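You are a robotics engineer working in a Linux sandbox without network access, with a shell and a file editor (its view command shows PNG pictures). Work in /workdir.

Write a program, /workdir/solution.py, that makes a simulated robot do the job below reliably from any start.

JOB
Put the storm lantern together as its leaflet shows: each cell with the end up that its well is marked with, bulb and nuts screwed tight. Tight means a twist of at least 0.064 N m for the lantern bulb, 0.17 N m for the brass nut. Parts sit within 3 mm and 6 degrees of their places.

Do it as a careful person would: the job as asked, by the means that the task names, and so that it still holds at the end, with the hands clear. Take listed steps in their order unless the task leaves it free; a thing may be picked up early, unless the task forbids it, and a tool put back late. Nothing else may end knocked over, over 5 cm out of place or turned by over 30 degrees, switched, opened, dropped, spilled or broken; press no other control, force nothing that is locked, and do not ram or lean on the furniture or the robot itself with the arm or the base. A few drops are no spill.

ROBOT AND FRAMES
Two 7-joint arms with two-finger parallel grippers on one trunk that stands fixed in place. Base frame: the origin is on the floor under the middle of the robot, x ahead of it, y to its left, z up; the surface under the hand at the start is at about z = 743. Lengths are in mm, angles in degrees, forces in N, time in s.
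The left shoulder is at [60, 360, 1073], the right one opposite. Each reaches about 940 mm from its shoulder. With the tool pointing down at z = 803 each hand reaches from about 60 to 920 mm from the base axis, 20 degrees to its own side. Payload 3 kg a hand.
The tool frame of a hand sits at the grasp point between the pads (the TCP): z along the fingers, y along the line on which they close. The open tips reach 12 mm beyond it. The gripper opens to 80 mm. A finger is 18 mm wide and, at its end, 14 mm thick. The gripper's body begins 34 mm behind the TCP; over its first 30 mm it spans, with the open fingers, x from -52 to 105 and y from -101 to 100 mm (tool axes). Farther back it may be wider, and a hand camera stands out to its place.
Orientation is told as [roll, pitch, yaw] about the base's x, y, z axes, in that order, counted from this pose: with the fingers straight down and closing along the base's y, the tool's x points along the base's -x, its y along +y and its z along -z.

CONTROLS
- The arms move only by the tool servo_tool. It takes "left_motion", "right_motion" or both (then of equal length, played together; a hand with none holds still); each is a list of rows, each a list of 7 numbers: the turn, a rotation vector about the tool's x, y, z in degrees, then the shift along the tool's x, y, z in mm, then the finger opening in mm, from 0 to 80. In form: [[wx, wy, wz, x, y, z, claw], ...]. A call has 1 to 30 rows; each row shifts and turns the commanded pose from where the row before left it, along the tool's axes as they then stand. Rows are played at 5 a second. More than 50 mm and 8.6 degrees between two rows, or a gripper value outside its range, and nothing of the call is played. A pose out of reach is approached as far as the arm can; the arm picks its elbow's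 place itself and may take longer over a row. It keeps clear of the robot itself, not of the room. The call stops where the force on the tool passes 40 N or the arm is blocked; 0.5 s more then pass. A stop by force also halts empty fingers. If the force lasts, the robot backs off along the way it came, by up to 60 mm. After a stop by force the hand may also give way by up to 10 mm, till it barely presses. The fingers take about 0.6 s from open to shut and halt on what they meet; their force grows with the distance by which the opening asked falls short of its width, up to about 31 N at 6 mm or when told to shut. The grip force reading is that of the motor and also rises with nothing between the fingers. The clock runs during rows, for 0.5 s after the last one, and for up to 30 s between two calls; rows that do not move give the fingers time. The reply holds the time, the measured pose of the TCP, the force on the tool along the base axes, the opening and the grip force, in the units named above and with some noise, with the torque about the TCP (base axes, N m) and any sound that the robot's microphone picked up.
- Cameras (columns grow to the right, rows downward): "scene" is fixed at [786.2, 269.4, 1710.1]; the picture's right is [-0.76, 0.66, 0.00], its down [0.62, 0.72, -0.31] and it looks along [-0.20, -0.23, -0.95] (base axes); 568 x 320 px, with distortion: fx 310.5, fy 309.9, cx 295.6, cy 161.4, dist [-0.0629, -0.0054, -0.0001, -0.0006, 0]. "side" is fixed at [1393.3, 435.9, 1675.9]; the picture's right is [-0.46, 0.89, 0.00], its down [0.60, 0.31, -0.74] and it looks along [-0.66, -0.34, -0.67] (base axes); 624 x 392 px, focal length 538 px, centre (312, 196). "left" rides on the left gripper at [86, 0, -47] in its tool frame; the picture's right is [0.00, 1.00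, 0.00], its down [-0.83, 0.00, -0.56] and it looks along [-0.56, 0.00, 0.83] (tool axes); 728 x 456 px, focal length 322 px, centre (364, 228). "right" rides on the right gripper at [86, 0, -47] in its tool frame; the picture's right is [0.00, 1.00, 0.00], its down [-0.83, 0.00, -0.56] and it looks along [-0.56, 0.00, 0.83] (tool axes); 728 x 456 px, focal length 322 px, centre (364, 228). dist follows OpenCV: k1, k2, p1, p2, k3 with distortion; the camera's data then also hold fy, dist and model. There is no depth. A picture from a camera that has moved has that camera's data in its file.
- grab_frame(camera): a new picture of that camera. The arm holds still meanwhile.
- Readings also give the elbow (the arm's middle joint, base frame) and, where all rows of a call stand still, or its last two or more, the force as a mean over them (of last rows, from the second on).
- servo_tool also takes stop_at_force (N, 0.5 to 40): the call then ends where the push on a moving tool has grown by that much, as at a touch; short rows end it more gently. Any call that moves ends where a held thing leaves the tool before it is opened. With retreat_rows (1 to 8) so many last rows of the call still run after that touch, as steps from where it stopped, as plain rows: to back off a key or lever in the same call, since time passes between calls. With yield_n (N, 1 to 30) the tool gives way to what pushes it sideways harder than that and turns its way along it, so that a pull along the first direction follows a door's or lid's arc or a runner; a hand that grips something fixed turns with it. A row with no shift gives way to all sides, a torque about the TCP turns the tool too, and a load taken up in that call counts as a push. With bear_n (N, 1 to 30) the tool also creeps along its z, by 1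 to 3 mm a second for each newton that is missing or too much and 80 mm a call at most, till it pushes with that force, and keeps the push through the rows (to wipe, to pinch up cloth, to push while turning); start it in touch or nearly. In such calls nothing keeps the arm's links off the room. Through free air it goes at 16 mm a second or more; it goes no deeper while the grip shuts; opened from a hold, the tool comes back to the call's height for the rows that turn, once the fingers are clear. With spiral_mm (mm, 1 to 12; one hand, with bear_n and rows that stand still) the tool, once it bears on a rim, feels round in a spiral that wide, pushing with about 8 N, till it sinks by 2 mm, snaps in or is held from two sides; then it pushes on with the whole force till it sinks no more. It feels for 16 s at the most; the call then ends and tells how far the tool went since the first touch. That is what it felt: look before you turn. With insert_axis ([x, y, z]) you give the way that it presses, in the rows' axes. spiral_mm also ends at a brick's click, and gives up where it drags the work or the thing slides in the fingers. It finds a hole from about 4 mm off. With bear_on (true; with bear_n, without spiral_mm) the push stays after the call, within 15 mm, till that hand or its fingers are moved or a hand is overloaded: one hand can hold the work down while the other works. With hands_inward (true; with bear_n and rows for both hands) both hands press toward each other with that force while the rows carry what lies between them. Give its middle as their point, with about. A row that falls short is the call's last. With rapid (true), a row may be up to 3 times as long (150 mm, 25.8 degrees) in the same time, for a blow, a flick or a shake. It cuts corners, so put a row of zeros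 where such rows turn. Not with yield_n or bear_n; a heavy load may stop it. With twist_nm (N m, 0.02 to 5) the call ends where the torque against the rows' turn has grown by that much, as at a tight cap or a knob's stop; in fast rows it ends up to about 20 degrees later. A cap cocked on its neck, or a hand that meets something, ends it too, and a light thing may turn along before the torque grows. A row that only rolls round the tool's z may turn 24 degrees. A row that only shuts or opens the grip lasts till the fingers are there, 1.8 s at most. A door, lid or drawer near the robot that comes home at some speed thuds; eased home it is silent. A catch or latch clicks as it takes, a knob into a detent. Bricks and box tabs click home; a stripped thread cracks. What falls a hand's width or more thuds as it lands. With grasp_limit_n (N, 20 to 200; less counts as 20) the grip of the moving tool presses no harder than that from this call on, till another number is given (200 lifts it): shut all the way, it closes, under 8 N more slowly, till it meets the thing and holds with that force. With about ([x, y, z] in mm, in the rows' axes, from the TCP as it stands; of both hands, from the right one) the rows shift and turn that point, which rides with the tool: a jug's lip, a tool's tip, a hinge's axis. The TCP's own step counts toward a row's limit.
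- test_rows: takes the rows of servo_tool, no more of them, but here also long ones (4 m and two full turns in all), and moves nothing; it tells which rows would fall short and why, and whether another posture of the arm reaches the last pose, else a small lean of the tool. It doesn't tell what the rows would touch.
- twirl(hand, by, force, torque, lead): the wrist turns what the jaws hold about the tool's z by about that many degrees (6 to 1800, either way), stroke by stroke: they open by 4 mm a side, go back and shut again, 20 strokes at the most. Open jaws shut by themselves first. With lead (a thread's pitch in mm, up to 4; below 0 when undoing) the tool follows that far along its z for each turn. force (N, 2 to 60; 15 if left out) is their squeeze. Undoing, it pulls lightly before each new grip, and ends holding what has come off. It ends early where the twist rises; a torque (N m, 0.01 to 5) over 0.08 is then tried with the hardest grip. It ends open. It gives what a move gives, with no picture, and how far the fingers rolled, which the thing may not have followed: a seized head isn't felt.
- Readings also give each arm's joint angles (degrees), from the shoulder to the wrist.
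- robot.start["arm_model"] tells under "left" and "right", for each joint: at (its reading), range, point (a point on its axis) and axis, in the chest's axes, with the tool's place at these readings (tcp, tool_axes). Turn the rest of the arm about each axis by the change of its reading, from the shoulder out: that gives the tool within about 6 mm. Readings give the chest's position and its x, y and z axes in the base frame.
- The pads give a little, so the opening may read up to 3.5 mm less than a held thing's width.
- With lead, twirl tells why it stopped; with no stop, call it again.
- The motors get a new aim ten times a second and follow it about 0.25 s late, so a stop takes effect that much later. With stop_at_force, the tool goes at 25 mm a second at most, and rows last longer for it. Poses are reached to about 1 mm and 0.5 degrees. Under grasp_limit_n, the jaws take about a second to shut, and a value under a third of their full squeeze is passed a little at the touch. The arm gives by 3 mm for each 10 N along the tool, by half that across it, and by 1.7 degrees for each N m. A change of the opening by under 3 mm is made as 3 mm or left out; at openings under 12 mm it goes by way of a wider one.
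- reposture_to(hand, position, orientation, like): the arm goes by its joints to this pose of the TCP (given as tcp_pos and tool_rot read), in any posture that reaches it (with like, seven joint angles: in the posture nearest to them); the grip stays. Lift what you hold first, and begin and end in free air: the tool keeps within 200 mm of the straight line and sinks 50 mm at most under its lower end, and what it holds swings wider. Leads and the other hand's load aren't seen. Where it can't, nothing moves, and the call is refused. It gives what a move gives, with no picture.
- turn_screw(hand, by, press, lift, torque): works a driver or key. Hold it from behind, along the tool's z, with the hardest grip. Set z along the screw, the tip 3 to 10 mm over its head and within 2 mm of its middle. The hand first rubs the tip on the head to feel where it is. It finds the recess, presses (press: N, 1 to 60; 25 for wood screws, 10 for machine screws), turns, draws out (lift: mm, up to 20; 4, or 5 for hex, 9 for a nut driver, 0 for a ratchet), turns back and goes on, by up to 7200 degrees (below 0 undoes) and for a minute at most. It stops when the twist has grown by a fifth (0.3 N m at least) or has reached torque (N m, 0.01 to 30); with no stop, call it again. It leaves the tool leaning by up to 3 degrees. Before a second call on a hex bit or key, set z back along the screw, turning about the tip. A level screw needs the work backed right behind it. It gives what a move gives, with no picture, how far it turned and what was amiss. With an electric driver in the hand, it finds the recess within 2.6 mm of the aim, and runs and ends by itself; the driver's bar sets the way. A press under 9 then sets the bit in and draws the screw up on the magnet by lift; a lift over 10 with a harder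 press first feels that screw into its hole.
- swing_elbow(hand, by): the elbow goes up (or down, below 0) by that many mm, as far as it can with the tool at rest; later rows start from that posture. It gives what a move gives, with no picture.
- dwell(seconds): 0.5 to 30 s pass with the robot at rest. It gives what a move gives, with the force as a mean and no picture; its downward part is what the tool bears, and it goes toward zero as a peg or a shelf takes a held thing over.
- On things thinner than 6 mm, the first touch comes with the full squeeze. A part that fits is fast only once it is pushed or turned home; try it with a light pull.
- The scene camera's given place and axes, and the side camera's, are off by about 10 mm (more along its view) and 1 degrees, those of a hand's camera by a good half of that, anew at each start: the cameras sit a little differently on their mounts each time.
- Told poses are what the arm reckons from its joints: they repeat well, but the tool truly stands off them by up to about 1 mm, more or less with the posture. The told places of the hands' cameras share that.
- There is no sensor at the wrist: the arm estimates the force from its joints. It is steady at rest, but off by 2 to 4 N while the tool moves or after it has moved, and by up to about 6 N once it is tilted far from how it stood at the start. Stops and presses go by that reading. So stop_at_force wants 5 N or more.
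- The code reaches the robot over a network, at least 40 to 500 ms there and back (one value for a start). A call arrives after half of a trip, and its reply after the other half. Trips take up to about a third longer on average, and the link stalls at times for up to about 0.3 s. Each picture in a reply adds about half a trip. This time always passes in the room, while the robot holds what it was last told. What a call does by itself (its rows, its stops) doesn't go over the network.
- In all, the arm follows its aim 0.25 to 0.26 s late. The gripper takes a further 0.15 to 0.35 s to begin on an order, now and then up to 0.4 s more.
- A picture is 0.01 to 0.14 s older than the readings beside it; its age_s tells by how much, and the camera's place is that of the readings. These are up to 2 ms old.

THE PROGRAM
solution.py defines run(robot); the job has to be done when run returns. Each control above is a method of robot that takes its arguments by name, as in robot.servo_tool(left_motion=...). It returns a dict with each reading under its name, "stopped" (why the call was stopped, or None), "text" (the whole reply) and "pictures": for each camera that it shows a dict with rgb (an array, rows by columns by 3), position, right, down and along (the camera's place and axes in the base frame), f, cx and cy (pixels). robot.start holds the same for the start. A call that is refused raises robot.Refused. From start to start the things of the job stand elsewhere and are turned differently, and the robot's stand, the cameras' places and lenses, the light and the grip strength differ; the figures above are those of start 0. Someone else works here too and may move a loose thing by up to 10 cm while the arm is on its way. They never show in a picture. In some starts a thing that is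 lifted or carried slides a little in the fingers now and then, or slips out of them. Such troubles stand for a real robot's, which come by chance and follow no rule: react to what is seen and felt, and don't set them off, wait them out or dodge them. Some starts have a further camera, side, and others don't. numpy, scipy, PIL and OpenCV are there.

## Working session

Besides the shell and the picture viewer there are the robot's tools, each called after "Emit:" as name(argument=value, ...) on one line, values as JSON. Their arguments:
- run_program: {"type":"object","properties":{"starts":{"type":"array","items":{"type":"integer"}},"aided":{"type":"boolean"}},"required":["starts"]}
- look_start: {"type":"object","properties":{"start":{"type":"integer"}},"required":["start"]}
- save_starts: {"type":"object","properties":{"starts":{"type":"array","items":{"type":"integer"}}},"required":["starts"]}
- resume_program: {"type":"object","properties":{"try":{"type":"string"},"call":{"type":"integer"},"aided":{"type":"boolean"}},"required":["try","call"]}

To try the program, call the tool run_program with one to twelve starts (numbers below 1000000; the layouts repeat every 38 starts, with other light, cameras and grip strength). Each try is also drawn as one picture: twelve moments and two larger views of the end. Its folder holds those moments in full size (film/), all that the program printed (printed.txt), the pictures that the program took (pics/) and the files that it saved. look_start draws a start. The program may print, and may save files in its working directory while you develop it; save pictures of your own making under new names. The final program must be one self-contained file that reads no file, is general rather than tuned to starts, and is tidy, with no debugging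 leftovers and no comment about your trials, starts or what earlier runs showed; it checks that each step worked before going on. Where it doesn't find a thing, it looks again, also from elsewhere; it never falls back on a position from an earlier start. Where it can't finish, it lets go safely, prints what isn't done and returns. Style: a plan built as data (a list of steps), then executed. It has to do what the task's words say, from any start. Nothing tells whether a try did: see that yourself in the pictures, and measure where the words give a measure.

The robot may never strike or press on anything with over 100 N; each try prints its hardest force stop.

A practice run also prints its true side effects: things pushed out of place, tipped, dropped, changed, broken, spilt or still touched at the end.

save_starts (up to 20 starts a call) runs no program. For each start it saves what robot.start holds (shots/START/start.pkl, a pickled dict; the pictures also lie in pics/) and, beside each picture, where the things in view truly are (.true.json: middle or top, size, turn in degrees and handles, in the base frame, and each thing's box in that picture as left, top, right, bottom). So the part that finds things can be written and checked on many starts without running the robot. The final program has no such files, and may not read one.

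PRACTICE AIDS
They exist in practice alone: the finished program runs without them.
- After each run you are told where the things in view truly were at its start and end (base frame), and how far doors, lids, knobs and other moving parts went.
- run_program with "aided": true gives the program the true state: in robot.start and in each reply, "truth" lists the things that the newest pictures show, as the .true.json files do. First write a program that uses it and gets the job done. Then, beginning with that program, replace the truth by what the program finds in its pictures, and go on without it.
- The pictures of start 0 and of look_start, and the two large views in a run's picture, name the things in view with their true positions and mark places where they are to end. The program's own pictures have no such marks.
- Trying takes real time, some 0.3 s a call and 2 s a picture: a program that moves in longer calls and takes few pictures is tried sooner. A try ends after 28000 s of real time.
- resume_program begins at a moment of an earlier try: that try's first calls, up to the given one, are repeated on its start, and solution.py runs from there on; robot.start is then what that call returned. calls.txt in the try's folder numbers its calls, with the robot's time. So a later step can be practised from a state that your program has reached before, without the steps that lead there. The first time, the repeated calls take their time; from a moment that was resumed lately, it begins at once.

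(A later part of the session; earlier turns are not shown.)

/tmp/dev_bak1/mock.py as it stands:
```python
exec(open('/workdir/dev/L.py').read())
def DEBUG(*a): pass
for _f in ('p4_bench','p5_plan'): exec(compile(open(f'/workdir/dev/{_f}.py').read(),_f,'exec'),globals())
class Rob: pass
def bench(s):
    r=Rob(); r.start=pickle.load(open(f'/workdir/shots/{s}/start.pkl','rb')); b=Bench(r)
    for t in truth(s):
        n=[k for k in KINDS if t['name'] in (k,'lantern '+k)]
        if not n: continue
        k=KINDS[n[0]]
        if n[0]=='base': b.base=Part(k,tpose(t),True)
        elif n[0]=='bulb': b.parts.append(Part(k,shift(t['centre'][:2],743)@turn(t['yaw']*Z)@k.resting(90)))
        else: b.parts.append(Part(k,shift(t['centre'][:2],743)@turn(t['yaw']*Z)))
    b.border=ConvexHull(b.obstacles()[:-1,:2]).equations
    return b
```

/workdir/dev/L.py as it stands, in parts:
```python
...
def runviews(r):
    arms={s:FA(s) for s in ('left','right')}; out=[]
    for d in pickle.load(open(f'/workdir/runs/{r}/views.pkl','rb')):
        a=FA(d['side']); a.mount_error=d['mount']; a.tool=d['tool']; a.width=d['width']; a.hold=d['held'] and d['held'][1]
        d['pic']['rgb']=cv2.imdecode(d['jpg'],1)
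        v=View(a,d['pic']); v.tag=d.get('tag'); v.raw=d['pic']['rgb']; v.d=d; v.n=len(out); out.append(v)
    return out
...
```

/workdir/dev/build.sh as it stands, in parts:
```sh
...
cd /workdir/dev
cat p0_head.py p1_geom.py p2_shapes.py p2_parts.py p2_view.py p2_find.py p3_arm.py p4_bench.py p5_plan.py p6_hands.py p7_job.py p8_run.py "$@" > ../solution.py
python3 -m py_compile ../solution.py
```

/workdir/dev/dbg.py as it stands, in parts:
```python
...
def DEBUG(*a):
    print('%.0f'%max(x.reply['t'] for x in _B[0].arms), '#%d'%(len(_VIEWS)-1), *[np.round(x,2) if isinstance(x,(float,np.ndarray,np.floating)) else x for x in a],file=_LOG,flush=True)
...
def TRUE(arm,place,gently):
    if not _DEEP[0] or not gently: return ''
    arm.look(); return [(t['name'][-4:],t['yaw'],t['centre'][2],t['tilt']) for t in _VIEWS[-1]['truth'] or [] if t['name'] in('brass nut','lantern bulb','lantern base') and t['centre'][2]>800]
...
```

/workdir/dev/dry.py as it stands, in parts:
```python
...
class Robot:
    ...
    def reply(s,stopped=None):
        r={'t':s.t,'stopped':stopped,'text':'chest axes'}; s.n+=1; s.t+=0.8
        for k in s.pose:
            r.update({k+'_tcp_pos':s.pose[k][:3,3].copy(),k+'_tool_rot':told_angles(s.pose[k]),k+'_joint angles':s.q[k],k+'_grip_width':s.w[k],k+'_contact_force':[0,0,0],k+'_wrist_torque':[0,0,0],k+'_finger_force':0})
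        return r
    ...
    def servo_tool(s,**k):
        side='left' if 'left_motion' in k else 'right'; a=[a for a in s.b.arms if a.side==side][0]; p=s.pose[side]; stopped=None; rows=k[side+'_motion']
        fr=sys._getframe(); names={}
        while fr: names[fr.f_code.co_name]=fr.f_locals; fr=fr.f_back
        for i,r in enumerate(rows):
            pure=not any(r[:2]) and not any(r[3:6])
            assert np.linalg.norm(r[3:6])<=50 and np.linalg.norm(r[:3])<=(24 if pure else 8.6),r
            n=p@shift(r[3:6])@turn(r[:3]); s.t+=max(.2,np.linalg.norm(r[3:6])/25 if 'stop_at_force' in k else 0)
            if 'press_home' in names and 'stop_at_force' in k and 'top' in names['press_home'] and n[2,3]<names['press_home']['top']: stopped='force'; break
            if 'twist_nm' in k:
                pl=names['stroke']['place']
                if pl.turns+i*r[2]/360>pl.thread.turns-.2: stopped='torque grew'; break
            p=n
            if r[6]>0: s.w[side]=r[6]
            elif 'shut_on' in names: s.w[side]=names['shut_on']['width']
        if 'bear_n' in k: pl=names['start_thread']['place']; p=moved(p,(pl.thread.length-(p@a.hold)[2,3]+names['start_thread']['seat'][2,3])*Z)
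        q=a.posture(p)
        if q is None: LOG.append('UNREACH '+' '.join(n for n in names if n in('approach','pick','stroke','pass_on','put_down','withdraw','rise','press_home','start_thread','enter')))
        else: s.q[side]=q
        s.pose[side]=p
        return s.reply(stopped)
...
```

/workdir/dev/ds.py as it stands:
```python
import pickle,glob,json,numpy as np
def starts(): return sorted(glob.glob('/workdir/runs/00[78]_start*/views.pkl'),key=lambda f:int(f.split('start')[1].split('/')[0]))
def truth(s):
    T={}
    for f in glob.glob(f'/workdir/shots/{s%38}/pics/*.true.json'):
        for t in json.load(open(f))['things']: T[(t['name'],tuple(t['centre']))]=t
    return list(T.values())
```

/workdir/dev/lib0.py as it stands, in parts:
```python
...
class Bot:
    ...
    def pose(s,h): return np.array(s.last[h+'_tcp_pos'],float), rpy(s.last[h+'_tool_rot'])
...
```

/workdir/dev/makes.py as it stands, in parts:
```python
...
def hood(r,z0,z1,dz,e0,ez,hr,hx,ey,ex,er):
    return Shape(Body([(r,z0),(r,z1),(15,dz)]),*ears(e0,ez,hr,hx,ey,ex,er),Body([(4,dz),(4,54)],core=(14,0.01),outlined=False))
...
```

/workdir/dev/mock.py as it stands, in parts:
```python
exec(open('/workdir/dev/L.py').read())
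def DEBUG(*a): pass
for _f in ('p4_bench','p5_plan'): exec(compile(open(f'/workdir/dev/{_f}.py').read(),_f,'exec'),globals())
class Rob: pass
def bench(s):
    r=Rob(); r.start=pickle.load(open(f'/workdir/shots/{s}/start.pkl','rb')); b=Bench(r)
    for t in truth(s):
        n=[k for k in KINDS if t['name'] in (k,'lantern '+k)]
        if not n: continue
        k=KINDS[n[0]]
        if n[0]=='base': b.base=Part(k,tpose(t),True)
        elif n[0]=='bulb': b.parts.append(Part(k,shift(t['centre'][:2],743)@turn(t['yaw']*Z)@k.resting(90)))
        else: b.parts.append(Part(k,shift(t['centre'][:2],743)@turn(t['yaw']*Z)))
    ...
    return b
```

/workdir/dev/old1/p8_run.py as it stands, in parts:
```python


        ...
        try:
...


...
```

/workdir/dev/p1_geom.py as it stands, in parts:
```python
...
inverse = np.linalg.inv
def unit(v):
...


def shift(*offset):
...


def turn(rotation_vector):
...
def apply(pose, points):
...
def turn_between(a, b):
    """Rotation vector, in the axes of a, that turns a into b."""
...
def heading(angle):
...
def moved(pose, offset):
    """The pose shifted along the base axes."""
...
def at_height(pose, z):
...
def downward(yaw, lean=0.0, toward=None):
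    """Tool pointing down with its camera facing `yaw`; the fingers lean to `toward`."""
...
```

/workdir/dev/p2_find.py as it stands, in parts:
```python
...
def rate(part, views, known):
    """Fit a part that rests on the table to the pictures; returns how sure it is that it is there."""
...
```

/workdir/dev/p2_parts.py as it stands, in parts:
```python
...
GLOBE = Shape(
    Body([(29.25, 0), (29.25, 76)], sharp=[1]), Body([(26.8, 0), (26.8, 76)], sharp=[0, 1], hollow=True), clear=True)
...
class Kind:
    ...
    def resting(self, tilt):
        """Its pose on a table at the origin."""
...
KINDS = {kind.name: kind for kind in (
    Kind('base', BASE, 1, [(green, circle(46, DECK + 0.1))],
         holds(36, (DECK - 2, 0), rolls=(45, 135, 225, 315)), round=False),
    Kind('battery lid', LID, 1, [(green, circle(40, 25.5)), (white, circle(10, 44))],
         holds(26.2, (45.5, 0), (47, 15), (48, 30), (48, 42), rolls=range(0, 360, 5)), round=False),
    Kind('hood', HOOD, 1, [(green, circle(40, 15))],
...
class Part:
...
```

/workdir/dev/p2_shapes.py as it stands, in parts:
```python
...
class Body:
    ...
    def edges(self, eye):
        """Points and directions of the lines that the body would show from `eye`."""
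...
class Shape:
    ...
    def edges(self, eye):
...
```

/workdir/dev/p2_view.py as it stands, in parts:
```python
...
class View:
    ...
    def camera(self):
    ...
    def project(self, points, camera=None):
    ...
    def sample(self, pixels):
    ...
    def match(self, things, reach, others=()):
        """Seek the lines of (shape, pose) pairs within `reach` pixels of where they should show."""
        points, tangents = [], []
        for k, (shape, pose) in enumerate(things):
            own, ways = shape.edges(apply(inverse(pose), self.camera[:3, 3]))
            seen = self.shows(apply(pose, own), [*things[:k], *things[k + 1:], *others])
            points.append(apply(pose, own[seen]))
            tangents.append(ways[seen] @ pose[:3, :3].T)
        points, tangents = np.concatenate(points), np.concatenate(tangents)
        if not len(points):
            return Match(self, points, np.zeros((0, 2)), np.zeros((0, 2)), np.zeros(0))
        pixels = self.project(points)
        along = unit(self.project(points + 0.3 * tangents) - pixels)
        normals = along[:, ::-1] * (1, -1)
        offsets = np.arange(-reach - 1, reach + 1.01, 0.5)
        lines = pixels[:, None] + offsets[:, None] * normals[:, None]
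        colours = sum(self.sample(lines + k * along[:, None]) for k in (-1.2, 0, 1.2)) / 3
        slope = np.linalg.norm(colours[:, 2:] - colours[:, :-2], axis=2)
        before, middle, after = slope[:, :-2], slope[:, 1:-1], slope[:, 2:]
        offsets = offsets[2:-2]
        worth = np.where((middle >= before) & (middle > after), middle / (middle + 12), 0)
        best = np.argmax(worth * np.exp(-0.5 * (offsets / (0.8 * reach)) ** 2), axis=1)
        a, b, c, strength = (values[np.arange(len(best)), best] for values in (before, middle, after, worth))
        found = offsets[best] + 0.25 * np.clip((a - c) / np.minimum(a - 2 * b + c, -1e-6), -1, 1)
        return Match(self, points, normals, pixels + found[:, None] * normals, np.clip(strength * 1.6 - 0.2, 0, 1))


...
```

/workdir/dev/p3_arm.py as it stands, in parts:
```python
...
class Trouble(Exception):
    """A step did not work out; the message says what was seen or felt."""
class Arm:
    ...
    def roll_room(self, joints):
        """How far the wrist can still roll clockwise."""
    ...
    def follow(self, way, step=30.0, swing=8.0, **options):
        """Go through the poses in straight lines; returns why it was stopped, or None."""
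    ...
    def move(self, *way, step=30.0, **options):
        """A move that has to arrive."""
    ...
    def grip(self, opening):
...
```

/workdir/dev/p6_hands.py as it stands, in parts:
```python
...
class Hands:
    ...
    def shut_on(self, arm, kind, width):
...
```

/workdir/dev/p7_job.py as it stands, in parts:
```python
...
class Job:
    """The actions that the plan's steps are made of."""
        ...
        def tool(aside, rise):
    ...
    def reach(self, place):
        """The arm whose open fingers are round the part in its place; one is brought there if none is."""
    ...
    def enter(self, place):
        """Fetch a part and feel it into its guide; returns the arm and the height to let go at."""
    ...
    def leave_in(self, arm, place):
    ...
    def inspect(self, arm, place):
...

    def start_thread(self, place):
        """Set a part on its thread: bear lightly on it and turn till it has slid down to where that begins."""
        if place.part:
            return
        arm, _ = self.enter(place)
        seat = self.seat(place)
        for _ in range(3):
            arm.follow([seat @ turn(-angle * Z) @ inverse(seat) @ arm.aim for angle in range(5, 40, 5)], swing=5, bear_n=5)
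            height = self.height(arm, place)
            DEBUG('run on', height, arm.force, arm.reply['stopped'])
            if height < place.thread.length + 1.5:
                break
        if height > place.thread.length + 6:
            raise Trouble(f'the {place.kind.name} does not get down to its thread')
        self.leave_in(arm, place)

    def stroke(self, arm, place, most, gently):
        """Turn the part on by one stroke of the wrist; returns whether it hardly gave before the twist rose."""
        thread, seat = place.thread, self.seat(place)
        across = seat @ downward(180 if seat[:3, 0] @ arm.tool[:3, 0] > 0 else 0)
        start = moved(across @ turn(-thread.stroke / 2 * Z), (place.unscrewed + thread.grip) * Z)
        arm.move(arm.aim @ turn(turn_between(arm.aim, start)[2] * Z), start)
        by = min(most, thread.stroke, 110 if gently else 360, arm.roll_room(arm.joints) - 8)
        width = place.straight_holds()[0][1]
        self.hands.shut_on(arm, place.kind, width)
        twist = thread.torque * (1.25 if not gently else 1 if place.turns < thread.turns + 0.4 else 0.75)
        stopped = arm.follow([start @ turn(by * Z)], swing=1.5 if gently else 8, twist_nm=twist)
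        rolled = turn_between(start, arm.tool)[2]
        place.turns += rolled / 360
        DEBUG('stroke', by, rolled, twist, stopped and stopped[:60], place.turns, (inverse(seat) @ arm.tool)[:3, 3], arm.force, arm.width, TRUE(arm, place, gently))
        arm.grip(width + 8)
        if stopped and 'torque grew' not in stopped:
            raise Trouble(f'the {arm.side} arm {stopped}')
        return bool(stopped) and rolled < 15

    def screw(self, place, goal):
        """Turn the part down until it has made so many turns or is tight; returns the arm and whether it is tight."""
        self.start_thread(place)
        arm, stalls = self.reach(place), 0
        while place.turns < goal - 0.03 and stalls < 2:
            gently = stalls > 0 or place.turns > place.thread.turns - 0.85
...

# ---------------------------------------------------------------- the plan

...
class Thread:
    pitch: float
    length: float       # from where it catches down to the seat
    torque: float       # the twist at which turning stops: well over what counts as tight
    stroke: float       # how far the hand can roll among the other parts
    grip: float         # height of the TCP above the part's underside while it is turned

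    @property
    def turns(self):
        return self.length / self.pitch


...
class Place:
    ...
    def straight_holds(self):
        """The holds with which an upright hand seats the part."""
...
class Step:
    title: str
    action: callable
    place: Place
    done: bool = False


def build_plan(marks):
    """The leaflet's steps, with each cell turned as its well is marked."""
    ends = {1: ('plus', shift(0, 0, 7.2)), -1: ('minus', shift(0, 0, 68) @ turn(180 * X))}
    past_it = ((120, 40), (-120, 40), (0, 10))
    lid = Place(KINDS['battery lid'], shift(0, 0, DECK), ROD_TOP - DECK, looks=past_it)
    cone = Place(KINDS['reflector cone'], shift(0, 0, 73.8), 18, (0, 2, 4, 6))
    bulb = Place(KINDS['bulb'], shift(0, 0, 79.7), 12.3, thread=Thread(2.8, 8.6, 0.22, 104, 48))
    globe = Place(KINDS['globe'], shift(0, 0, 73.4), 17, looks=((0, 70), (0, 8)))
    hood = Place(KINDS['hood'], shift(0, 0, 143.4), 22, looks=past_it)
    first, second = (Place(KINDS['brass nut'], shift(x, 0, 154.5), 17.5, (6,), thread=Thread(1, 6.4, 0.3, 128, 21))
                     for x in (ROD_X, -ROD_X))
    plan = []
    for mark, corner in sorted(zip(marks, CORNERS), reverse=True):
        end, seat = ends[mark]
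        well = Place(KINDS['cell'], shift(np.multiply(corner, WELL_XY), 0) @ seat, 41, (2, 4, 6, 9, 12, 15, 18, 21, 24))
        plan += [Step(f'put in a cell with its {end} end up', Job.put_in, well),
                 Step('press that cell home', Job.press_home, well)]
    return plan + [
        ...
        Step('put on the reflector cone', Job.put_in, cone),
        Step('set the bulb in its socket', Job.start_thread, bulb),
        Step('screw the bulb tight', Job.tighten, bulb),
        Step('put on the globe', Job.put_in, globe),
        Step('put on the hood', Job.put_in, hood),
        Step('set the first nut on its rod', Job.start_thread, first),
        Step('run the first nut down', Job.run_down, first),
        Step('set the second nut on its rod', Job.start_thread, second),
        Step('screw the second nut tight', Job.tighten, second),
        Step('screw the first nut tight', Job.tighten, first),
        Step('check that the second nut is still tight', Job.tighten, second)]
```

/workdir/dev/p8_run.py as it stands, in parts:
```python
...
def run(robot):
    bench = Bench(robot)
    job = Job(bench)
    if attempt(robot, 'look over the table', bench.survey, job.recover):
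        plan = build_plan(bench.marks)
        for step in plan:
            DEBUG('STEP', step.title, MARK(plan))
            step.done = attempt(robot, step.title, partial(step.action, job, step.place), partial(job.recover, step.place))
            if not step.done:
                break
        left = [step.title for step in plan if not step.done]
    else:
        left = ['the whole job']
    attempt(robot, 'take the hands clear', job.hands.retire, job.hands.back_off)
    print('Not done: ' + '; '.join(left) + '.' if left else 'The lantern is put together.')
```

```bash
cd /workdir/dev; mkdir -p old2; cp p*.py dry.py dbg.py old2/; python3 - <<'EOF'
s=open('p7_job.py').read()
a=s.index("    def start_thread(self, place):"); b=s.index("# ---------------------------------------------------------------- the plan")
s=s[:a]+'''    def start_thread(self, place):
        """Set a part on its thread: bear lightly on it, turn and waggle it till it has slid down to where that begins."""
        if place.part:
            return
        arm, _ = self.enter(place)
        seat, first = self.seat(place), arm.aim
        for waggle in (0, 0.3, 0.5, 0.7, 0.7):
            angles = [*range(30 if waggle else 0, 0, -5), *range(0, 40, 5)]
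            way = [moved(seat @ turn(-angle * Z) @ inverse(seat) @ first, waggle * heading(60 * k)) for k, angle in enumerate(angles)]
            way[-1] = moved(way[-1], (first - way[-1])[:3, 3])
            arm.follow([at_height(pose, arm.aim[2, 3]) for pose in way], swing=6, bear_n=5)
            height = self.height(arm, place)
            DEBUG('run on', height, arm.force, arm.reply['stopped'])
            if height < place.thread.length + 1.8:
                break
        if height > place.thread.length + 6:
            raise Trouble(f'the {place.kind.name} does not get down to its thread')
        self.leave_in(arm, place)

    def stroke(self, arm, place, most, twist, swing):
        """Turn the part on by one stroke of the wrist; returns the angle at which the twist was reached, or None."""
        thread, seat = place.thread, self.seat(place)
        across = seat @ downward(180 if seat[:3, 0] @ arm.tool[:3, 0] > 0 else 0)
        start = moved(across @ turn(-thread.stroke / 2 * Z), (place.unscrewed + thread.grip) * Z)
        arm.move(arm.aim @ turn(turn_between(arm.aim, start)[2] * Z), start)
        by = min(most, thread.stroke, 73 * swing, arm.roll_room(arm.joints) - 8)
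        width = place.straight_holds()[0][1]
        self.hands.shut_on(arm, place.kind, width)
        slack = arm.torque @ arm.tool[:3, 2]      # the stop counts from this reading, which is chance at rest
        stopped = arm.follow([start @ turn(by * Z)], swing=swing, twist_nm=float(max(0.05, twist + slack)))
        rolled = turn_between(start, arm.tool)[2]
        place.turns += rolled / 360
        DEBUG('stroke', '%.0f %.0f%s lvl %.2f slack %.2f end %.2f turns %.2f' % (by, rolled, '*' if stopped else '', twist, slack, arm.torque @ arm.tool[:3, 2], place.turns), (inverse(seat) @ arm.tool)[:3, 3], arm.force, arm.width, TRUE(arm, place, swing < 8))
        arm.grip(width + 8)
        if stopped and 'torque grew' not in stopped:
            raise Trouble(f'the {arm.side} arm {stopped}')
        return rolled if stopped else None

    def screw(self, place, goal):
        """Turn the part on till it has made so many turns or stalls twice running; returns the arm."""
        self.start_thread(place)
        arm, thread, stalls = self.reach(place), place.thread, 0
        while place.turns < goal - 0.03 and stalls < 2:
            if stalls or place.turns > thread.turns - 0.55:
                stall = self.stroke(arm, place, 360 * (goal - place.turns), thread.limit, 1.5)
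            else:
                stall = self.stroke(arm, place, 360 * (thread.turns - 0.5 - place.turns), thread.limit + 0.06, 8)
            stalls = stalls + 1 if stall is not None and stall < 15 else 0
        if stalls == 2 and place.turns < thread.turns - 2:
            raise Trouble(f'the {place.kind.name} jams after {place.turns:.1f} turns')
        return arm

    def run_down(self, place):
        """Screw a nut down till it just touches: tightened alone, it would tip the hood."""
        self.inspect(self.screw(place, place.thread.turns), place)

    def tighten(self, place):
        """Turn well past the seat, where the pads slide on the part, and then feel that it bears the twist."""
        for _ in range(3):
            arm = self.screw(place, max(place.turns, place.thread.turns) + 0.65)
            if any(self.stroke(arm, place, 80, place.thread.torque, 1.5) is not None for _ in range(3)):
                self.inspect(arm, place)
                return
        raise Trouble(f'the {place.kind.name} does not come tight')


'''+s[b:]
s=s.replace('''    length: float       # from where it catches down to the seat
    torque: float       # the twist at which turning stops: well over what counts as tight
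''','''    length: float       # from where it catches down to the seat
    torque: float       # the twist that has to be felt in the end; more than what counts as tight
    limit: float        # the twist at which any turning stops
''')
s=s.replace("Thread(2.8, 8.6, 0.22, 104, 48)","Thread(2.8, 8.1, 0.16, 0.19, 104, 48)").replace("Thread(1, 6.4, 0.3, 128, 21)","Thread(1, 5.95, 0.19, 0.4, 128, 21)")
s=s.replace('''    place: Place
    done: bool = False''','''    place: Place
    vital: bool = True      # whether the later steps rest on it
    done: bool = False''')
s=s.replace('''        Step('screw the second nut tight', Job.tighten, second),
        Step('screw the first nut tight', Job.tighten, first),
        Step('check that the second nut is still tight', Job.tighten, second)]''','''        Step('run the second nut down', Job.run_down, second),
        Step('screw the second nut tight', Job.tighten, second, vital=False),
        Step('screw the first nut tight', Job.tighten, first, vital=False),
        Step('go over the second nut again', Job.tighten, second, vital=False)]''')
open('p7_job.py','w').write(s)
s=open('p8_run.py').read()
s=s.replace("if not step.done:\n                break","if step.vital and not step.done:\n                break")
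open('p8_run.py','w').write(s)
EOF
sed -i 's/pl.thread.turns-.2/pl.thread.turns+.05/' dry.py; grep -h -E "stroke|inspect" /workdir/runs/034_start12/log.txt | head -16 | cut -c1-260
```

```text
137 #26 inspect cell 0.9 -0.38 0.83
195 #33 inspect cell 0.9 0.36 0.89
319 #44 inspect cell 0.69 -0.35 0.5
429 #55 inspect cell 0.69 1.51 1.0
519 #71 inspect battery lid 0.77 0.14 1.0
566 #78 inspect reflector cone 0.79 1.08 0.33
669 #88 stroke 104 104.04 0.28 None 0.29 [ 0.23  0.26 56.32] [ 0.7 -0.3  0.6] 28.8 
676 #88 stroke 104 104.04 0.28 None 0.58 [ 0.21  0.16 54.92] [ 0.8 -0.2 -0.4] 28.5 
684 #88 stroke 104 104.24 0.28 None 0.87 [-0.09  0.73 54.12] [ 0.3  0.4 -0.2] 28.8 
691 #88 stroke 104 103.74 0.28 None 1.16 [-2.000e-02  0.000e+00  5.492e+01] [ 0.6 -0.3 -0.2] 28.5 
698 #88 stroke 104 104.14 0.28 None 1.44 [ 0.22 -0.35 53.62] [-1.5  0.  -0.5] 28.5 
704 #88 stroke 104 103.84 0.28 None 1.73 [-0.06 -0.2  52.82] [ 0.5 -0.3 -0.2] 28.8 
711 #88 stroke 104 104.04 0.28 None 2.02 [-3.300e-01 -4.000e-02  5.232e+01] [-0.4  0.3 -0.4] 28.5 
717 #88 stroke 89.64 89.64 0.28 None 2.27 [-2.000e-02 -0.000e+00  5.152e+01] [ 0.   0.1 -0.3] 28.5 
730 #89 stroke 104 103.84 0.22 None 2.56 [ 0.14  0.27 49.32] [0.2 0.  0. ] 28.8 [('base', -79.0, 829.0, 0), ('bulb', 88.0, 851.0, 0)]
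737 #90 stroke 104 19.14 0.22 stopped in row 6 (right hand): the torque grew by the amount 2.61 [-0.1   0.11 49.72] [0.4 0.  0.4] 28.5 [('base', -79.0, 829.0, 0), ('bulb', 69.0, 851.0, 0)]
```

```bash
cd /workdir/dev; python3 - <<'EOF'
s=open('p7_job.py').read()
a=s.index("        seat, first = self.seat(place), arm.aim"); b=s.index("            height = self.height(arm, place)\n            DEBUG('run on'")
s=s[:a]+'''        seat = self.seat(place)
        forth = [seat @ turn(-angle * Z) @ inverse(seat) @ arm.aim for angle in range(5, 40, 5)]
        for waggle in (0, 0.3, 0.5, 0.7, 0.7):
            way = [moved(pose, waggle * heading(60 * k)) for k, pose in enumerate(forth[::-1] + forth)] if waggle else forth
            arm.follow([at_height(pose, arm.aim[2, 3]) for pose in way + forth[-1:]], swing=6, bear_n=5)
'''+s[b:]
open('p7_job.py','w').write(s)
EOF
for r in /workdir/runs/034_*; do echo $r $(awk '/STEP screw the bulb/,/STEP put on the globe/' $r/log.txt | grep stroke | grep "bulb'" | sed -E "s/.*stroke [0-9.]+ ([-0-9.]+) [0-9.]+ (None|stopped.*amount) +([0-9.]+).*'base', ([-0-9]+).*'bulb', ([-0-9]+).*/\1 t\3 b\4 y\5 |/"); done; python3 -u dry.py 0 1
```

```text
/workdir/runs/034_start1 39.89 t2.38 b92 y-37 | 103.79 t2.67 b92 y-141 | 11.69 t2.7 b92 y-152 | 74.09 t2.91 b92 y138 | 3.79 t2.92 b92 y136 | 2.29 t2.93 b92 y137 |
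/workdir/runs/034_start12 103.84 t2.56 b-79 y88 | 19.14 t2.61 b-79 y69 | 748 #91 stroke 104 76.64 0.22 stopped in row 21 (right hand): the torque grew by the amoun 2.83 [-0.57 0.3 49.32] [0.3 0.6 0.4] 28.5 [('base', -79.0, 829.0, 0), ('bulb', -7.0, 850.0, 0)] 17.94 t2.88 b-79 y-25 | 9.84 t2.9 b-79 y-34 | 1.34 t2.91 b-79 y-32 |
/workdir/runs/034_start14 103.87 t2.56 b-112 y52 | 103.77 t2.85 b-112 y-52 | 20.37 t2.9 b-112 y-71 | 0.77 t2.91 b-112 y-68 | 3.57 t2.92 b-112 y-69 |
/workdir/runs/034_start15 103.86 t2.56 b-111 y65 | 103.76 t2.85 b-111 y-38 | 21.26 t2.91 b-111 y-58 | 2.46 t2.91 b-111 y-56 | 3.66 t2.92 b-111 y-56 |
/workdir/runs/034_start16 103.88 t2.56 b117 y112 | 14.88 t2.6 b117 y97 | 16.88 t2.65 b117 y80 | 794 #84 stroke 104 78.38 0.22 stopped in row 22 (right hand): the torque grew by the amoun 2.87 [-0.3 0.29 48.55] [1.4 0.4 1.1] 28.9 [('base', 117.0, 829.0, 0), ('bulb', 1.0, 850.0, 0)] 13.18 t2.9 b117 y-12 | 0.68 t2.9 b117 y-11 |
/workdir/runs/034_start17 22.13 t2.33 b-22 y56 | 103.43 t2.62 b-22 y-48 | 14.93 t2.66 b-22 y-64 | 87.74 t2.91 b-22 y-147 | 1.73 t2.91 b-22 y-146 | 4.43 t2.92 b-22 y-147 |
/workdir/runs/034_start19 103.68 t2.56 b93 y89 | 18.28 t2.61 b93 y70 | 103.58 t2.9 b93 y-33 | 3.78 t2.91 b93 y-34 | 3.28 t2.92 b93 y-33 |
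/workdir/runs/034_start20 104.4 t2.56 b-24 y155 | 103.9 t2.85 b-24 y51 | 13.7 t2.89 b-24 y37 | 9.6 t2.92 b-24 y30 |
/workdir/runs/034_start21 103.77 t2.56 b46 y-143 | 103.67 t2.85 b46 y113 | 88.27 t3.09 b46 y96 | 3.57 t3.1 b46 y95 | 3.87 t3.11 b46 y95 |
/workdir/runs/034_start22 104.18 t2.56 b143 y140 | 104.08 t2.85 b143 y36 | 21.78 t2.91 b143 y18 | 3.08 t2.92 b143 y18 | 2.48 t2.93 b143 y18 |
/workdir/runs/034_start25 65.93 t2.46 b86 y29 | 14.93 t2.5 b86 y13 | 103.92 t2.79 b86 y-90 | 42.83 t2.9 b86 y-133 | 0.63 t2.91 b86 y-129 | 4.83 t2.92 b86 y-130 |
/workdir/runs/034_start3 103.84 t2.56 b-180 y-5 | 103.84 t2.85 b-180 y-108 | 21.64 t2.91 b-180 y-126 | 3.04 t2.92 b-180 y-126 | 3.34 t2.93 b-180 y-126 |
start 0 The lantern is put together.
    t 1151 calls 597 cpu 23 ['cal5', 'cal5', '672.8 66.9 882.8 t123.3t104.0', '438 -88.7 912.4 t118.0t104.0', '679.6 132.4 819.9 t139.9t118.0']
start 1 The lantern is put together.
    t 1125 calls 589 cpu 19 ['cal5', 'cal5', '708 68.7 912.4 t118.0t104.0', '705.7 23.6 873.3 t117.0t118.0', '700.4 -32.4 819.9 t152.0t118.0']
```

```bash
cd /workdir/dev; python3 - <<'EOF'
s=open('p7_job.py').read()
old=s[s.index("        arm, thread, stalls = self.reach(place), place.thread, 0"):s.index("        return arm\n\n    def run_down")]
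new='''        arm, thread, stalls = self.reach(place), place.thread, 0
        while place.turns < goal - 0.03 and stalls < (2 if place.turns > thread.turns - 0.03 else 5):
            if stalls or place.turns > thread.turns - 0.55:
                stall = self.stroke(arm, place, 360 * (goal - place.turns), thread.limit, 1.5)
            else:
                stall = self.stroke(arm, place, 360 * (thread.turns - 0.5 - place.turns), thread.limit + 0.06, 8)
            stalls = stalls + 1 if stall is not None and stall < 15 else 0
        if place.turns < thread.turns - 2:
            raise Trouble(f'the {place.kind.name} jams after {place.turns:.1f} turns')
'''
s=s.replace(old,new).replace("or stalls twice running;","or keeps stalling;")
open('p7_job.py','w').write(s)
EOF
grep -n -i -E "globe|TROUBLE" /workdir/runs/034_start17/log.txt | cut -c1-220; cat L.py; cat /tmp/v2.py
```

```text
27:99 #21 verify globe [341.0 77.2 743.2|t0.2 y0.0] 0.47 2
37:122 #23 TROUBLE the right arm stopped in row 4 (right hand): the held thing left the tool; the commanded pose is now the measured one @ move:838 < pick:1518 < fetch:1594 < enter:1696 < put_in:1794 < attempt:1961
124:424 #55 TROUBLE the right arm stopped in row 4 (right hand): the held thing left the tool; the commanded pose is now the measured one @ move:838 < pick:1518 < fetch:1594 < enter:1696 < put_in:1794 < attempt:1961
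244:899 #103 STEP put on the globe k12 call 479
245:899 #103 route globe right [341.0 77.2 743.2|t0.2 y0.0] 4.36 58.5 False False
248:910 #104 pick look globe [340.0 77.6 742.8|t0.1 y0.0] 0.36
249:916 #105 not confirmed globe [340.0 77.6 742.8|t0.1 y0.0] [340.6 77.4 741.9|t0.1 y0.0] 0.28
250:916 #105 pick look globe [340.0 77.6 742.8|t0.1 y0.0] 0.28
255:931 #108 search globe 230 [217.7 -134.5 773.7|t90.3 y180.0] 0.39 3
259:942 #110 verify globe [217.6 -135.8 774.0|t90.8 y-180.0] 0.48 2
260:942 #110 route globe left [217.6 -135.8 774.0|t90.8 y-180.0] 42.64 58.5 True False
263:952 #111 not confirmed globe [217.6 -135.8 774.0|t90.8 y-180.0] [217.4 -137.1 773.7|t90.9 y-180.0] 0.11
264:952 #111 pick look globe [217.6 -135.8 774.0|t90.8 y-180.0] 0.11
269:964 #114 search globe 230 [340.5 77.2 742.2|t0.0 y-0.0] 0.39 3
273:973 #116 verify globe [341.3 76.8 742.6|t0.1 y-0.0] 0.49 2
274:973 #116 route globe right [341.3 76.8 742.6|t0.1 y-0.0] 4.36 58.5 False False
277:982 #117 pick look globe [340.7 77.1 742.3|t0.0 y0.0] 0.36
278:988 #118 pick look globe [340.5 77.4 742.8|t0.3 y0.0] 0.35
279:994 #118 closed globe 57.6 22.6 [ 1.  -0.9 -1.2]
280:995 #119 regard globe [-0.4   0.51 -0.39] [ 0.51 -0.11  0.08] 0.3
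283:1005 #121 regard globe [ 1.    0.18 -0.47] [-0.05  0.28  0.01] 0.64
285:1009 #122 regard globe [ 0.07  0.01 -0.02] [-0.16  0.11  0.01] 0.56
291:1023 #123 inspect globe 0.72 1.44 1.0
import sys,pickle,time; sys.path.insert(0,'/workdir'); sys.path.insert(0,'/workdir/dev')
from ds import *
from mont import mont
for _f in ('p0_head','p1_geom','p2_shapes','p2_parts','p2_view','p2_find','p3_arm'):
    exec(compile(open(f'/workdir/dev/{_f}.py').read(),_f,'exec'),globals())
np.set_printoptions(precision=2,suppress=True,linewidth=170)
class FA:
    def __init__(s,side): s.side=side; s.mount_error=np.zeros(6)
def loadviews(f):
    arms={s:FA(s) for s in ('left','right')}; out=[]
    for d in pickle.load(open(f,'rb')):
        a=arms[d['side']]; a.tool=d['tool']; a.width=d['width']
        v=View(a,d['pic']); v.tag=d.get('tag'); v.raw=d['pic']['rgb']; v.joints=d.get('joints'); v.d=d; out.append(v)
    return arms,out
def sno(f): return int(f.split('start')[1].split('/')[0])
def tpose(t):
    return shift(t['centre'][:2],t['foot_top_z'][0])@turn(t['yaw']*Z)
def draw(v,items,centre=None,half=100,scale=3,gamma=.7,others=()):
    if centre is None: centre=apply(items[0][1],[0,0,min(items[0][0].height/2,40)])
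    u=v.project(np.array([centre]))[0].round().astype(int)
    M=np.array([[scale,0,-(u[0]-half)*scale],[0,scale,-(u[1]-half)*scale]],float)
    im=cv2.warpAffine((255*(v.raw[...,::-1]/255.)**gamma).astype(np.uint8),M,(int(2*half*scale),)*2,flags=cv2.INTER_CUBIC)
    for sh,po in items:
        p,_=sh.edges(apply(inverse(po),v.camera[:3,3])); P=apply(po,p); P=P[v.shows(P,others)]
        for q in v.project(P)@M[:,:2].T+M[:,2]: cv2.circle(im,tuple((q*16).round().astype(int)),14,(0,0,255),-1,cv2.LINE_AA,4)
    return im
def calviews(f):
    arms,V=loadviews(f); C=pickle.load(open('/workdir/dev/cal.pkl','rb'))
    for s,a in arms.items(): a.mount_error,a.base=C[sno(f),s]
    for v in V: v.mask_fingers()
    return arms,V
def runviews(r):
    arms={s:FA(s) for s in ('left','right')}; out=[]
    for d in pickle.load(open(f'/workdir/runs/{r}/views.pkl','rb')):
        a=FA(d['side']); a.mount_error=d['mount']; a.tool=d['tool']; a.width=d['width']; a.hold=d['held'] and d['held'][1]
        d['pic']['rgb']=cv2.imdecode(d['jpg'],1)
        v=View(a,d['pic']); v.tag=d.get('tag'); v.raw=d['pic']['rgb']; v.d=d; v.n=len(out); out.append(v)
    return out
def P(p): return '[%.1f %.1f %.1f|t%.1f y%.1f]'%(*p[:3,3],angle_between(p[:3,2],Z),bearing(p[:3,0]))
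exec(open('/workdir/dev/L.py').read())
V=runviews(sys.argv[1]); ims=[]
for n in map(int,sys.argv[2:]):
    v=V[n]; im=(255*(v.raw[...,::-1]/255.)**.8).astype(np.uint8).copy()
    things=[(KINDS[k].shape,p) for k,p,_ in v.d['parts']]
    if v.d['held']: things.append((KINDS[v.d['held'][0]].shape,v.tool@v.d['held'][1]))
    for sh,po in things:
        p,_=sh.edges(apply(inverse(po),v.camera[:3,3])); Q=apply(po,p); Q=Q[v.shows(Q)]
        for q in v.project(Q)[::2]: cv2.circle(im,tuple((q*16).round().astype(int)),9,(0,0,255),-1,cv2.LINE_AA,4)
    cv2.putText(im,str(n),(5,20),0,.7,(255,255,0),2); ims.append(im)
if len(ims)%2: ims.append(ims[0]*0)
cv2.imwrite('/tmp/a.png',np.vstack([np.hstack(ims[i:i+2]) for i in range(0,len(ims),2)]))
```

```bash
cd /workdir; for r in runs/033_* runs/034_*; do echo $r $(grep -h -E "globe|lobe'" $r/log.txt | sed -E "s/.*survey .*'lobe', ([0-9.]+), ([0-9]).*/S\1x\2/; s/.*survey.*//; s/.*pick look globe.*\] ([0-9.]+)/p\1/; s/.*regard globe.*\] ([0-9.]+)/r\1/; s/.*inspect globe ([0-9.]+).*/i\1/; s/.*(route|closed|STEP).*//" | cut -c1-70); done
```

```text
runs/033_start10 S0.45x3 p0.45 p0.38 r0.33 r0.35
runs/033_start11 S0.57x2
runs/033_start13 S0.51x3
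runs/033_start18 S0.58x1 90 #21 verify globe [259.8 196.7 742.9|t0.1 y-0.0] 0.65 2
runs/033_start2 S0.79x1 82 #21 verify globe [332.5 119.2 742.8|t0.1 y0.0] 0.74 2
runs/033_start24 S0.55x3
runs/033_start29 S0.64x1 89 #21 verify globe [300.6 57.0 743.0|t0.2 y-0.0] 0.63 2
runs/033_start4 S0.68x3
runs/033_start5 S0.69x3
runs/033_start6 S0.74x1 80 #21 verify globe [303.4 67.2 743.0|t0.3 y-0.0] 0.72 2
runs/033_start7 S0.63x1 98 #21 verify globe [327.4 161.3 743.1|t0.2 y-0.0] 0.6 2
runs/033_start8 S0.6x2
runs/034_start1 S0.77x1 84 #21 verify globe [294.0 104.1 742.6|t0.2 y-0.0] 0.68 2 p0.56 p0.5 r0.49 r0.61 r0.55 i0.78
runs/034_start12 S0.57x2 p0.62 p0.52 r0.46 803 #101 search globe 230 [457.7 -2.1 741.4|t0.1 y-0.0] 0.65 3 809 #103 verify globe [457.8 -2.4 742.3|t0.3 y0.0] 0.68 2 p0.6 p0.64 r0.64 r0.61 r0.66 i0.77
runs/034_start14 S0.53x1 82 #21 verify globe [345.2 103.6 743.5|t0.1 y-0.0] 0.52 2 p0.6 p0.56 r0.61 r0.78 r0.74 i0.81
runs/034_start15 S0.59x3 p0.39 p0.43 r0.47 r0.43 r0.46 i0.57
runs/034_start16 S0.5x2 p0.62 p0.57 r0.6 r0.62 r0.64 i0.79
runs/034_start17 S0.51x1 99 #21 verify globe [341.0 77.2 743.2|t0.2 y0.0] 0.47 2 p0.36 916 #105 not confirmed globe [340.0 77.6 742.8|t0.1 y0.0] [340.6 77.4 p0.28 931 #108 search globe 230 [217.7 -134.5 773.7|t90.3 y180.0] 0.39 3 942 #110 verify globe [217.6 -135.8 774.0|t90.8 y-180.0] 0.48 2 952 #111 not confirmed globe [217.6 -135.8 774.0|t90.8 y-180.0] [217.4 p0.11 964 #114 search globe 230 [340.5 77.2 742.2|t0.0 y-0.0] 0.39 3 973 #116 verify globe [341.3 76.8 742.6|t0.1 y-0.0] 0.49 2 p0.36 p0.35 r0.3 r0.64 r0.56 i0.72
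runs/034_start19 S0.58x3 p0.54 p0.5 r0.49 r0.52 r0.56 i0.58
runs/034_start20 S0.59x3 p0.59 p0.59 r0.6 r0.76 r0.7 i0.82
runs/034_start21 S0.57x3 p0.61 p0.54 r0.65 r0.69 r0.68 i0.62
runs/034_start22 S0.62x3 p0.64 p0.62 r0.66 r0.65 r0.71 i0.84
runs/034_start25 S0.61x3 p0.65 p0.59 r0.59 789 #93 search globe 230 [505.7 -21.3 742.5|t0.1 y0.0] 0.68 3 794 #95 verify globe [505.3 -21.2 742.4|t0.2 y0.0] 0.68 2 p0.61 p0.58 r0.6 r0.44 r0.62 i0.62
runs/034_start3 S0.6x3 p0.61 p0.52 r0.59 r0.65 r0.59 i0.81
```

```bash
cd /workdir/dev; cat p2_shapes.py | head -110; python3 /tmp/v2.py 034_start17 104 105 119 110
```

```text
# ---------------------------------------------------------------- shapes

RAY_STEPS = np.r_[1, 2, 3.5, 6, 9:170:4]


class Body:
    """A profile of (radius, height), bottom up, swept round an upright axis or a rectangle.

    `sharp` lists the profile's corners that show as lines; the rest show only as an outline.
    """

    def __init__(self, profile, sharp=(), at=(0, 0), core=(0, 0), hollow=False, outlined=True):
        self.profile = np.array(profile, float)
        self.at, self.core = np.array(at, float), np.array(core, float)
        self.hollow, self.outlined = hollow, outlined and not hollow
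        rings = [self.ring(*corner) for corner in self.profile]
        self.points = np.concatenate([points for points, _ in rings])
        self.outward = np.concatenate([outward for _, outward in rings])
        self.corner = np.concatenate([np.full(len(points), k) for k, (points, _) in enumerate(rings)])
        self.sharp = np.isin(self.corner, sharp)

    def ring(self, radius, height, spacing=2.0):
        points, outward = [], []
        count = max(3, int(radius * np.pi / 2 / spacing))
        for quarter, signs in enumerate(((1, 1), (-1, 1), (-1, -1), (1, -1))):
            middle = np.r_[self.at + self.core * signs, height]
            arc = [heading(90 * (quarter + (k + 0.5) / count)) for k in range(count)]
            side, ahead = heading(90 * quarter + 90), heading(90 * quarter + 180)
            flat = np.arange(spacing / 2, 2 * self.core[quarter % 2], spacing)
            points += [middle + radius * way for way in arc] + [middle + radius * side + s * ahead for s in flat]
            outward += arc + [side] * len(flat)
        return np.array(points), np.array(outward)

    def skin(self):
        """Points all over the top and the sides."""
        line = np.vstack([(0, self.profile[-1, 1]), self.profile[::-1]])
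        rings = [self.ring(*corner)[0] for a, b in zip(line, line[1:])
                 for corner in np.linspace(b, a, int(np.linalg.norm(a - b) / 4) + 2)]
        xs, ys = np.meshgrid(*[np.arange(-half, half + 1, 4) for half in self.core])
        top = np.c_[xs.ravel(), ys.ravel(), np.zeros(xs.size)] + np.r_[self.at, self.profile[-1, 1]]
        return np.concatenate(rings + [top])

    def edges(self, eye):
        """Points and directions of the lines that the body would show from `eye`."""
        keep = self.sharp
        walls = []
        if self.outlined:
            rise = np.diff(np.vstack([self.profile[0] - (1, 0), self.profile, self.profile[-1] - (1, 0)]), axis=0)
            ray = eye - self.points
            level = np.einsum('ij,ij->i', ray, self.outward)
            below, above = (rise[k, 1] * level - rise[k, 0] * ray[:, 2] > 0 for k in (self.corner, self.corner + 1))
            keep = keep | (below != above)
            walls = [] if self.core.any() else self.walls(eye)
        lines = [(self.points[keep], np.cross(Z, self.outward[keep]))] + walls
        return np.concatenate([p for p, _ in lines]), np.concatenate([t for _, t in lines])

    def walls(self, eye, spacing=2.0):
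        lines, away = [], eye[:2] - self.at
        for (r0, z0), (r1, z1) in zip(self.profile, self.profile[1:]):
            cosine = (r0 - (r1 - r0) / max(z1 - z0, 1e-6) * (z0 - eye[2])) / max(np.hypot(*away), 1e-6)
            if z1 > z0 and abs(cosine) < 0.98:
                for sign in (1, -1):
                    way = heading(bearing(away) + sign * np.degrees(np.arccos(cosine)))
                    a, b = np.r_[self.at, z0] + r0 * way, np.r_[self.at, z1] + r1 * way
                    count = max(1, int(np.linalg.norm(b - a) / spacing))
                    share = (np.arange(count)[:, None] + 0.5) / count
                    lines.append((a + share * (b - a), np.tile(unit(b - a), (count, 1))))
        return lines

    def contains(self, points, margin):
        flat = np.maximum(np.abs(points[..., :2] - self.at) - self.core, 0)
        radius = np.interp(points[..., 2], self.profile[:, 1], self.profile[:, 0])
        return ((np.hypot(flat[..., 0], flat[..., 1]) < radius - margin)
                & (points[..., 2] > self.profile[0, 1] + margin) & (points[..., 2] < self.profile[-1, 1] - margin))


class Shape:
    """The look of a part: its bodies less its hollows."""

    def __init__(self, *bodies, clear=False):
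        self.bodies, self.clear = bodies, clear
        skin = np.concatenate([body.skin() for body in bodies if not body.hollow])
        skin = skin[~self.contains(skin, 0.5)]
        for body in bodies:
            skin = skin[~body.contains(skin, -0.1)] if body.hollow else skin
        self.cloud = skin[np.unique((skin / 3).round(), axis=0, return_index=True)[1]]
        self.low, self.high = skin.min(axis=0), skin.max(axis=0)
        self.height = self.high[2]

    def contains(self, points, margin=0.15):
        inside = np.zeros(points.shape[:-1], bool)
        for body in self.bodies:
            inside = inside & ~body.contains(points, -margin) if body.hollow else inside | body.contains(points, margin)
        return inside

    def hides(self, points, eye, margin=0.15):
        if self.clear or not len(points):
            return np.zeros(len(points), bool)
        rays = points[:, None] + unit(eye - points)[:, None] * RAY_STEPS[:, None]
        hit = ((rays > self.low) & (rays < self.high)).all(axis=2)
        hit[hit] = self.contains(rays[hit], margin)
        return hit.any(axis=1)

    def edges(self, eye):
        lines = [body.edges(eye) for body in self.bodies]
        points, tangents = np.concatenate([p for p, _ in lines]), np.concatenate([t for _, t in lines])
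        seen = ~self.hides(points, eye)
        return points[seen], tangents[seen]
```

View /tmp/a.png

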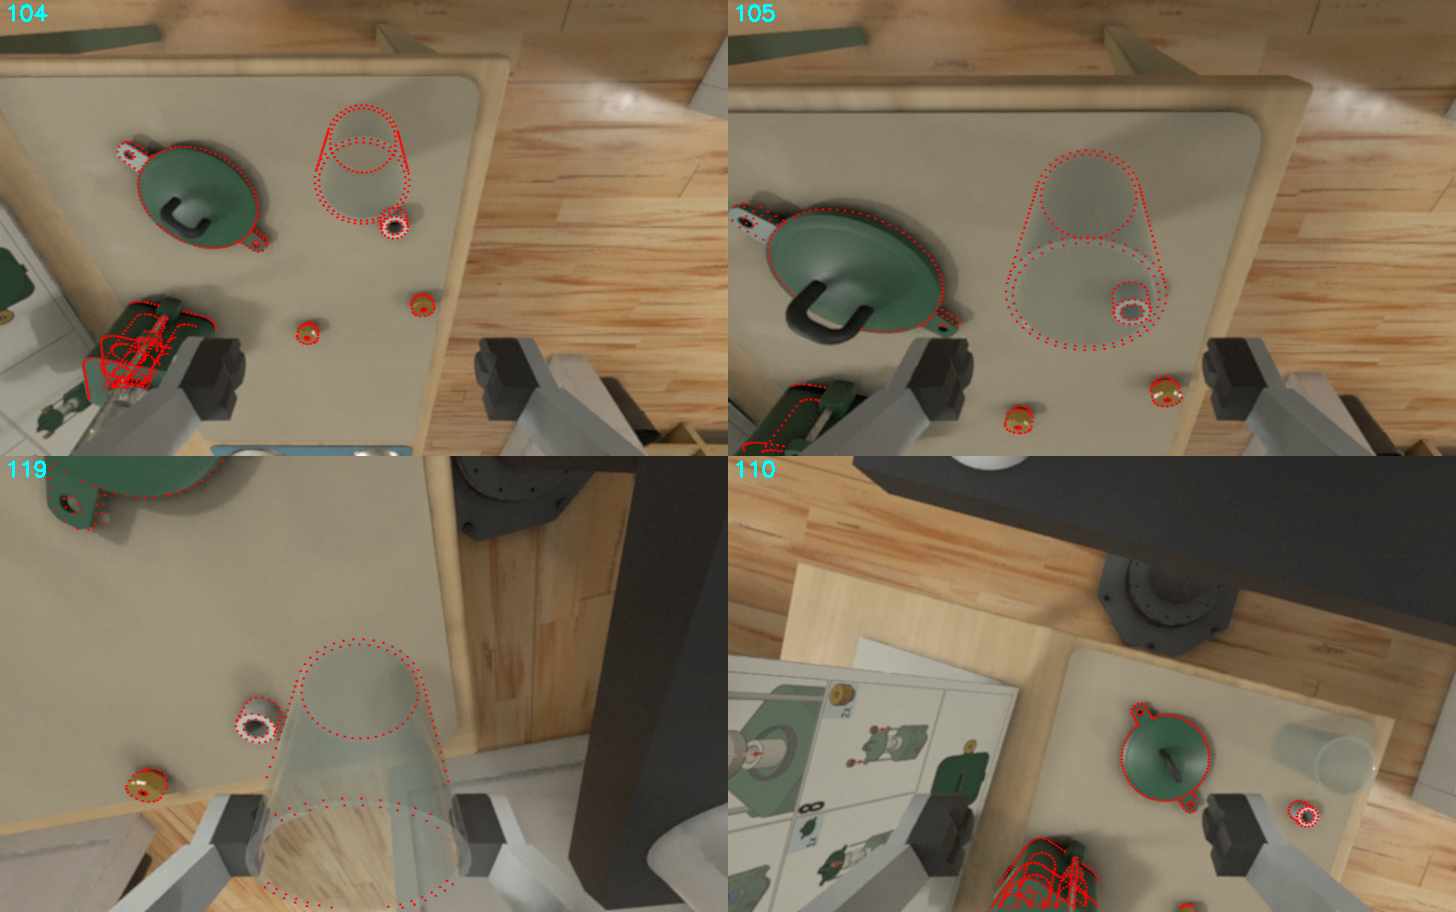

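```bash
cd /workdir/dev; python3 - <<'EOF'
s=open('p2_view.py').read()
s=s.replace("        worth = np.where((middle >= before) & (middle > after), middle / (middle + 12), 0)\n",
"        faint = FAINT[0] if things[0][0].clear else 12\n        worth = np.where((middle >= before) & (middle > after), middle / (middle + faint), 0)\n")
open('p2_view.py','w').write(s+"FAINT=[12]\n")
EOF
cat > /tmp/gl.py <<'EOF'
exec(open('/workdir/dev/L.py').read())
import glob,os
rng=np.random.default_rng(0)
def tint(part,v):
    # red:green inside the glass against just outside its outline
    pts,_=GLOBE.edges(apply(inverse(part.pose),v.camera[:3,3])); px=v.project(apply(part.pose,pts))
    hull=cv2.convexHull(px.astype(np.float32))[:,0]; c=hull.mean(0); d=unit(hull-c); r=np.linalg.norm(hull-c,axis=1).mean()
    i,o=hull-d*.2*r,hull+d*.2*r
    ok=np.array([0<=q[0]<728 and 0<=q[1]<456 and v.free[int(q[1]),int(q[0])]>0 for q in o])
    if ok.sum()<5: return np.nan
    li,lo=[np.log(v.sample(q[ok])+3) for q in (i,o)]
    dd=(li-lo); return np.median(dd[:,0]-dd[:,1])
for r in sorted(glob.glob('/workdir/runs/034_*'))+['/workdir/runs/033_start10']:
    r=os.path.basename(r); V=runviews(r)
    G=[v for v in V if v.tag=='put on the globe' and not v.d['held']][:2]
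    out=[]
    for v in G:
        known=[Part(KINDS[k],p) for k,p,_ in v.d['parts'] if k!='globe']; gp=[p for k,p,_ in v.d['parts'] if k=='globe'][0]
        row=[]
        for f in (12,7,4):
            FAINT[0]=f; p=Part(KINDS['globe'],gp); sc=rate(p,[v],known); t=tint(p,v)
            neg=[]
            for k in range(12):
                q=Part(KINDS['globe'],moved(gp,rng.uniform(30,120)*heading(rng.uniform(0,360)))); neg.append((rate(q,[v],known),tint(q,v)))
            row.append('%.2f/%.2f'%(sc,max(neg)[0]))
        out.append(' '.join(row)+' tint %.3f/%.3f'%(t,max(neg)[1]))
    print(r,' || '.join(out),flush=True)
    if r=='034_start17':
        for f in (12,7,4):
            FAINT[0]=f; p=Part(KINDS['globe'],shift(217.6,-135.8,743)@turn(180*Z)@KINDS['globe'].resting(90)); p.pose=moved(p.pose,np.array([217.6,-135.8,774])-p.pose[:3,3]); print('  phantom',f,rate(p,V[109:111],known),[tint(p,v) for v in V[109:111]])
EOF
python3 /tmp/gl.py
```

```text
034_start1 0.56/0.23 0.69/0.32 0.73/0.49 tint -0.050/-0.000 || 0.45/0.19 0.56/0.33 0.63/0.52 tint -0.068/0.069
034_start12 0.62/0.14 0.71/0.23 0.72/0.28 tint -0.043/-0.009 || 0.48/0.12 0.57/0.27 0.61/0.24 tint -0.062/-0.005
034_start14 0.60/0.30 0.70/0.40 0.73/0.51 tint -0.045/0.011 || 0.58/0.32 0.69/0.43 0.75/0.52 tint -0.061/0.053
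034_start15 0.39/0.18 0.53/0.24 0.64/0.33 tint -0.051/-0.002 || 0.48/0.12 0.60/0.18 0.67/0.32 tint -0.063/0.006
034_start16 0.62/0.40 0.72/0.32 0.74/0.41 tint -0.046/0.006 || 0.56/0.26 0.63/0.28 0.66/0.45 tint -0.061/0.005
034_start17 0.36/0.18 0.54/0.20 0.65/0.35 tint -0.044/0.064 || 0.28/0.10 0.42/0.23 0.57/0.36 tint -0.063/0.020
  phantom 12 0.05643675730075859 [np.float32(-0.015149832), np.float32(0.006783247)]
  phantom 7 0.1089543620039124 [np.float32(-0.01627183), np.float32(0.0055007935)]
  phantom 4 0.2214228694800795 [np.float32(-0.021056652), np.float32(0.00891602)]
034_start19 0.54/0.11 0.65/0.19 0.70/0.31 tint -0.045/0.004 || 0.47/0.14 0.62/0.24 0.71/0.28 tint -0.059/-0.000
034_start20 0.59/0.18 0.70/0.31 0.74/0.43 tint -0.043/0.085 || 0.59/0.22 0.68/0.39 0.70/0.35 tint -0.061/0.009
034_start21 0.61/0.20 0.70/0.25 0.74/0.34 tint -0.040/0.006 || 0.57/0.18 0.65/0.26 0.75/0.38 tint -0.060/0.103
034_start22 0.64/0.21 0.69/0.38 0.72/0.64 tint -0.047/0.003 || 0.62/0.32 0.69/0.42 0.75/0.53 tint -0.057/0.013
034_start25 0.65/0.15 0.73/0.37 0.76/0.35 tint -0.048/0.007 || 0.55/0.13 0.70/0.16 0.79/0.24 tint -0.060/-0.006
034_start3 0.61/0.32 0.71/0.40 0.75/0.34 tint -0.045/-0.001 || 0.51/0.14 0.60/0.32 0.73/0.34 tint -0.063/0.000
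033_start10 
```

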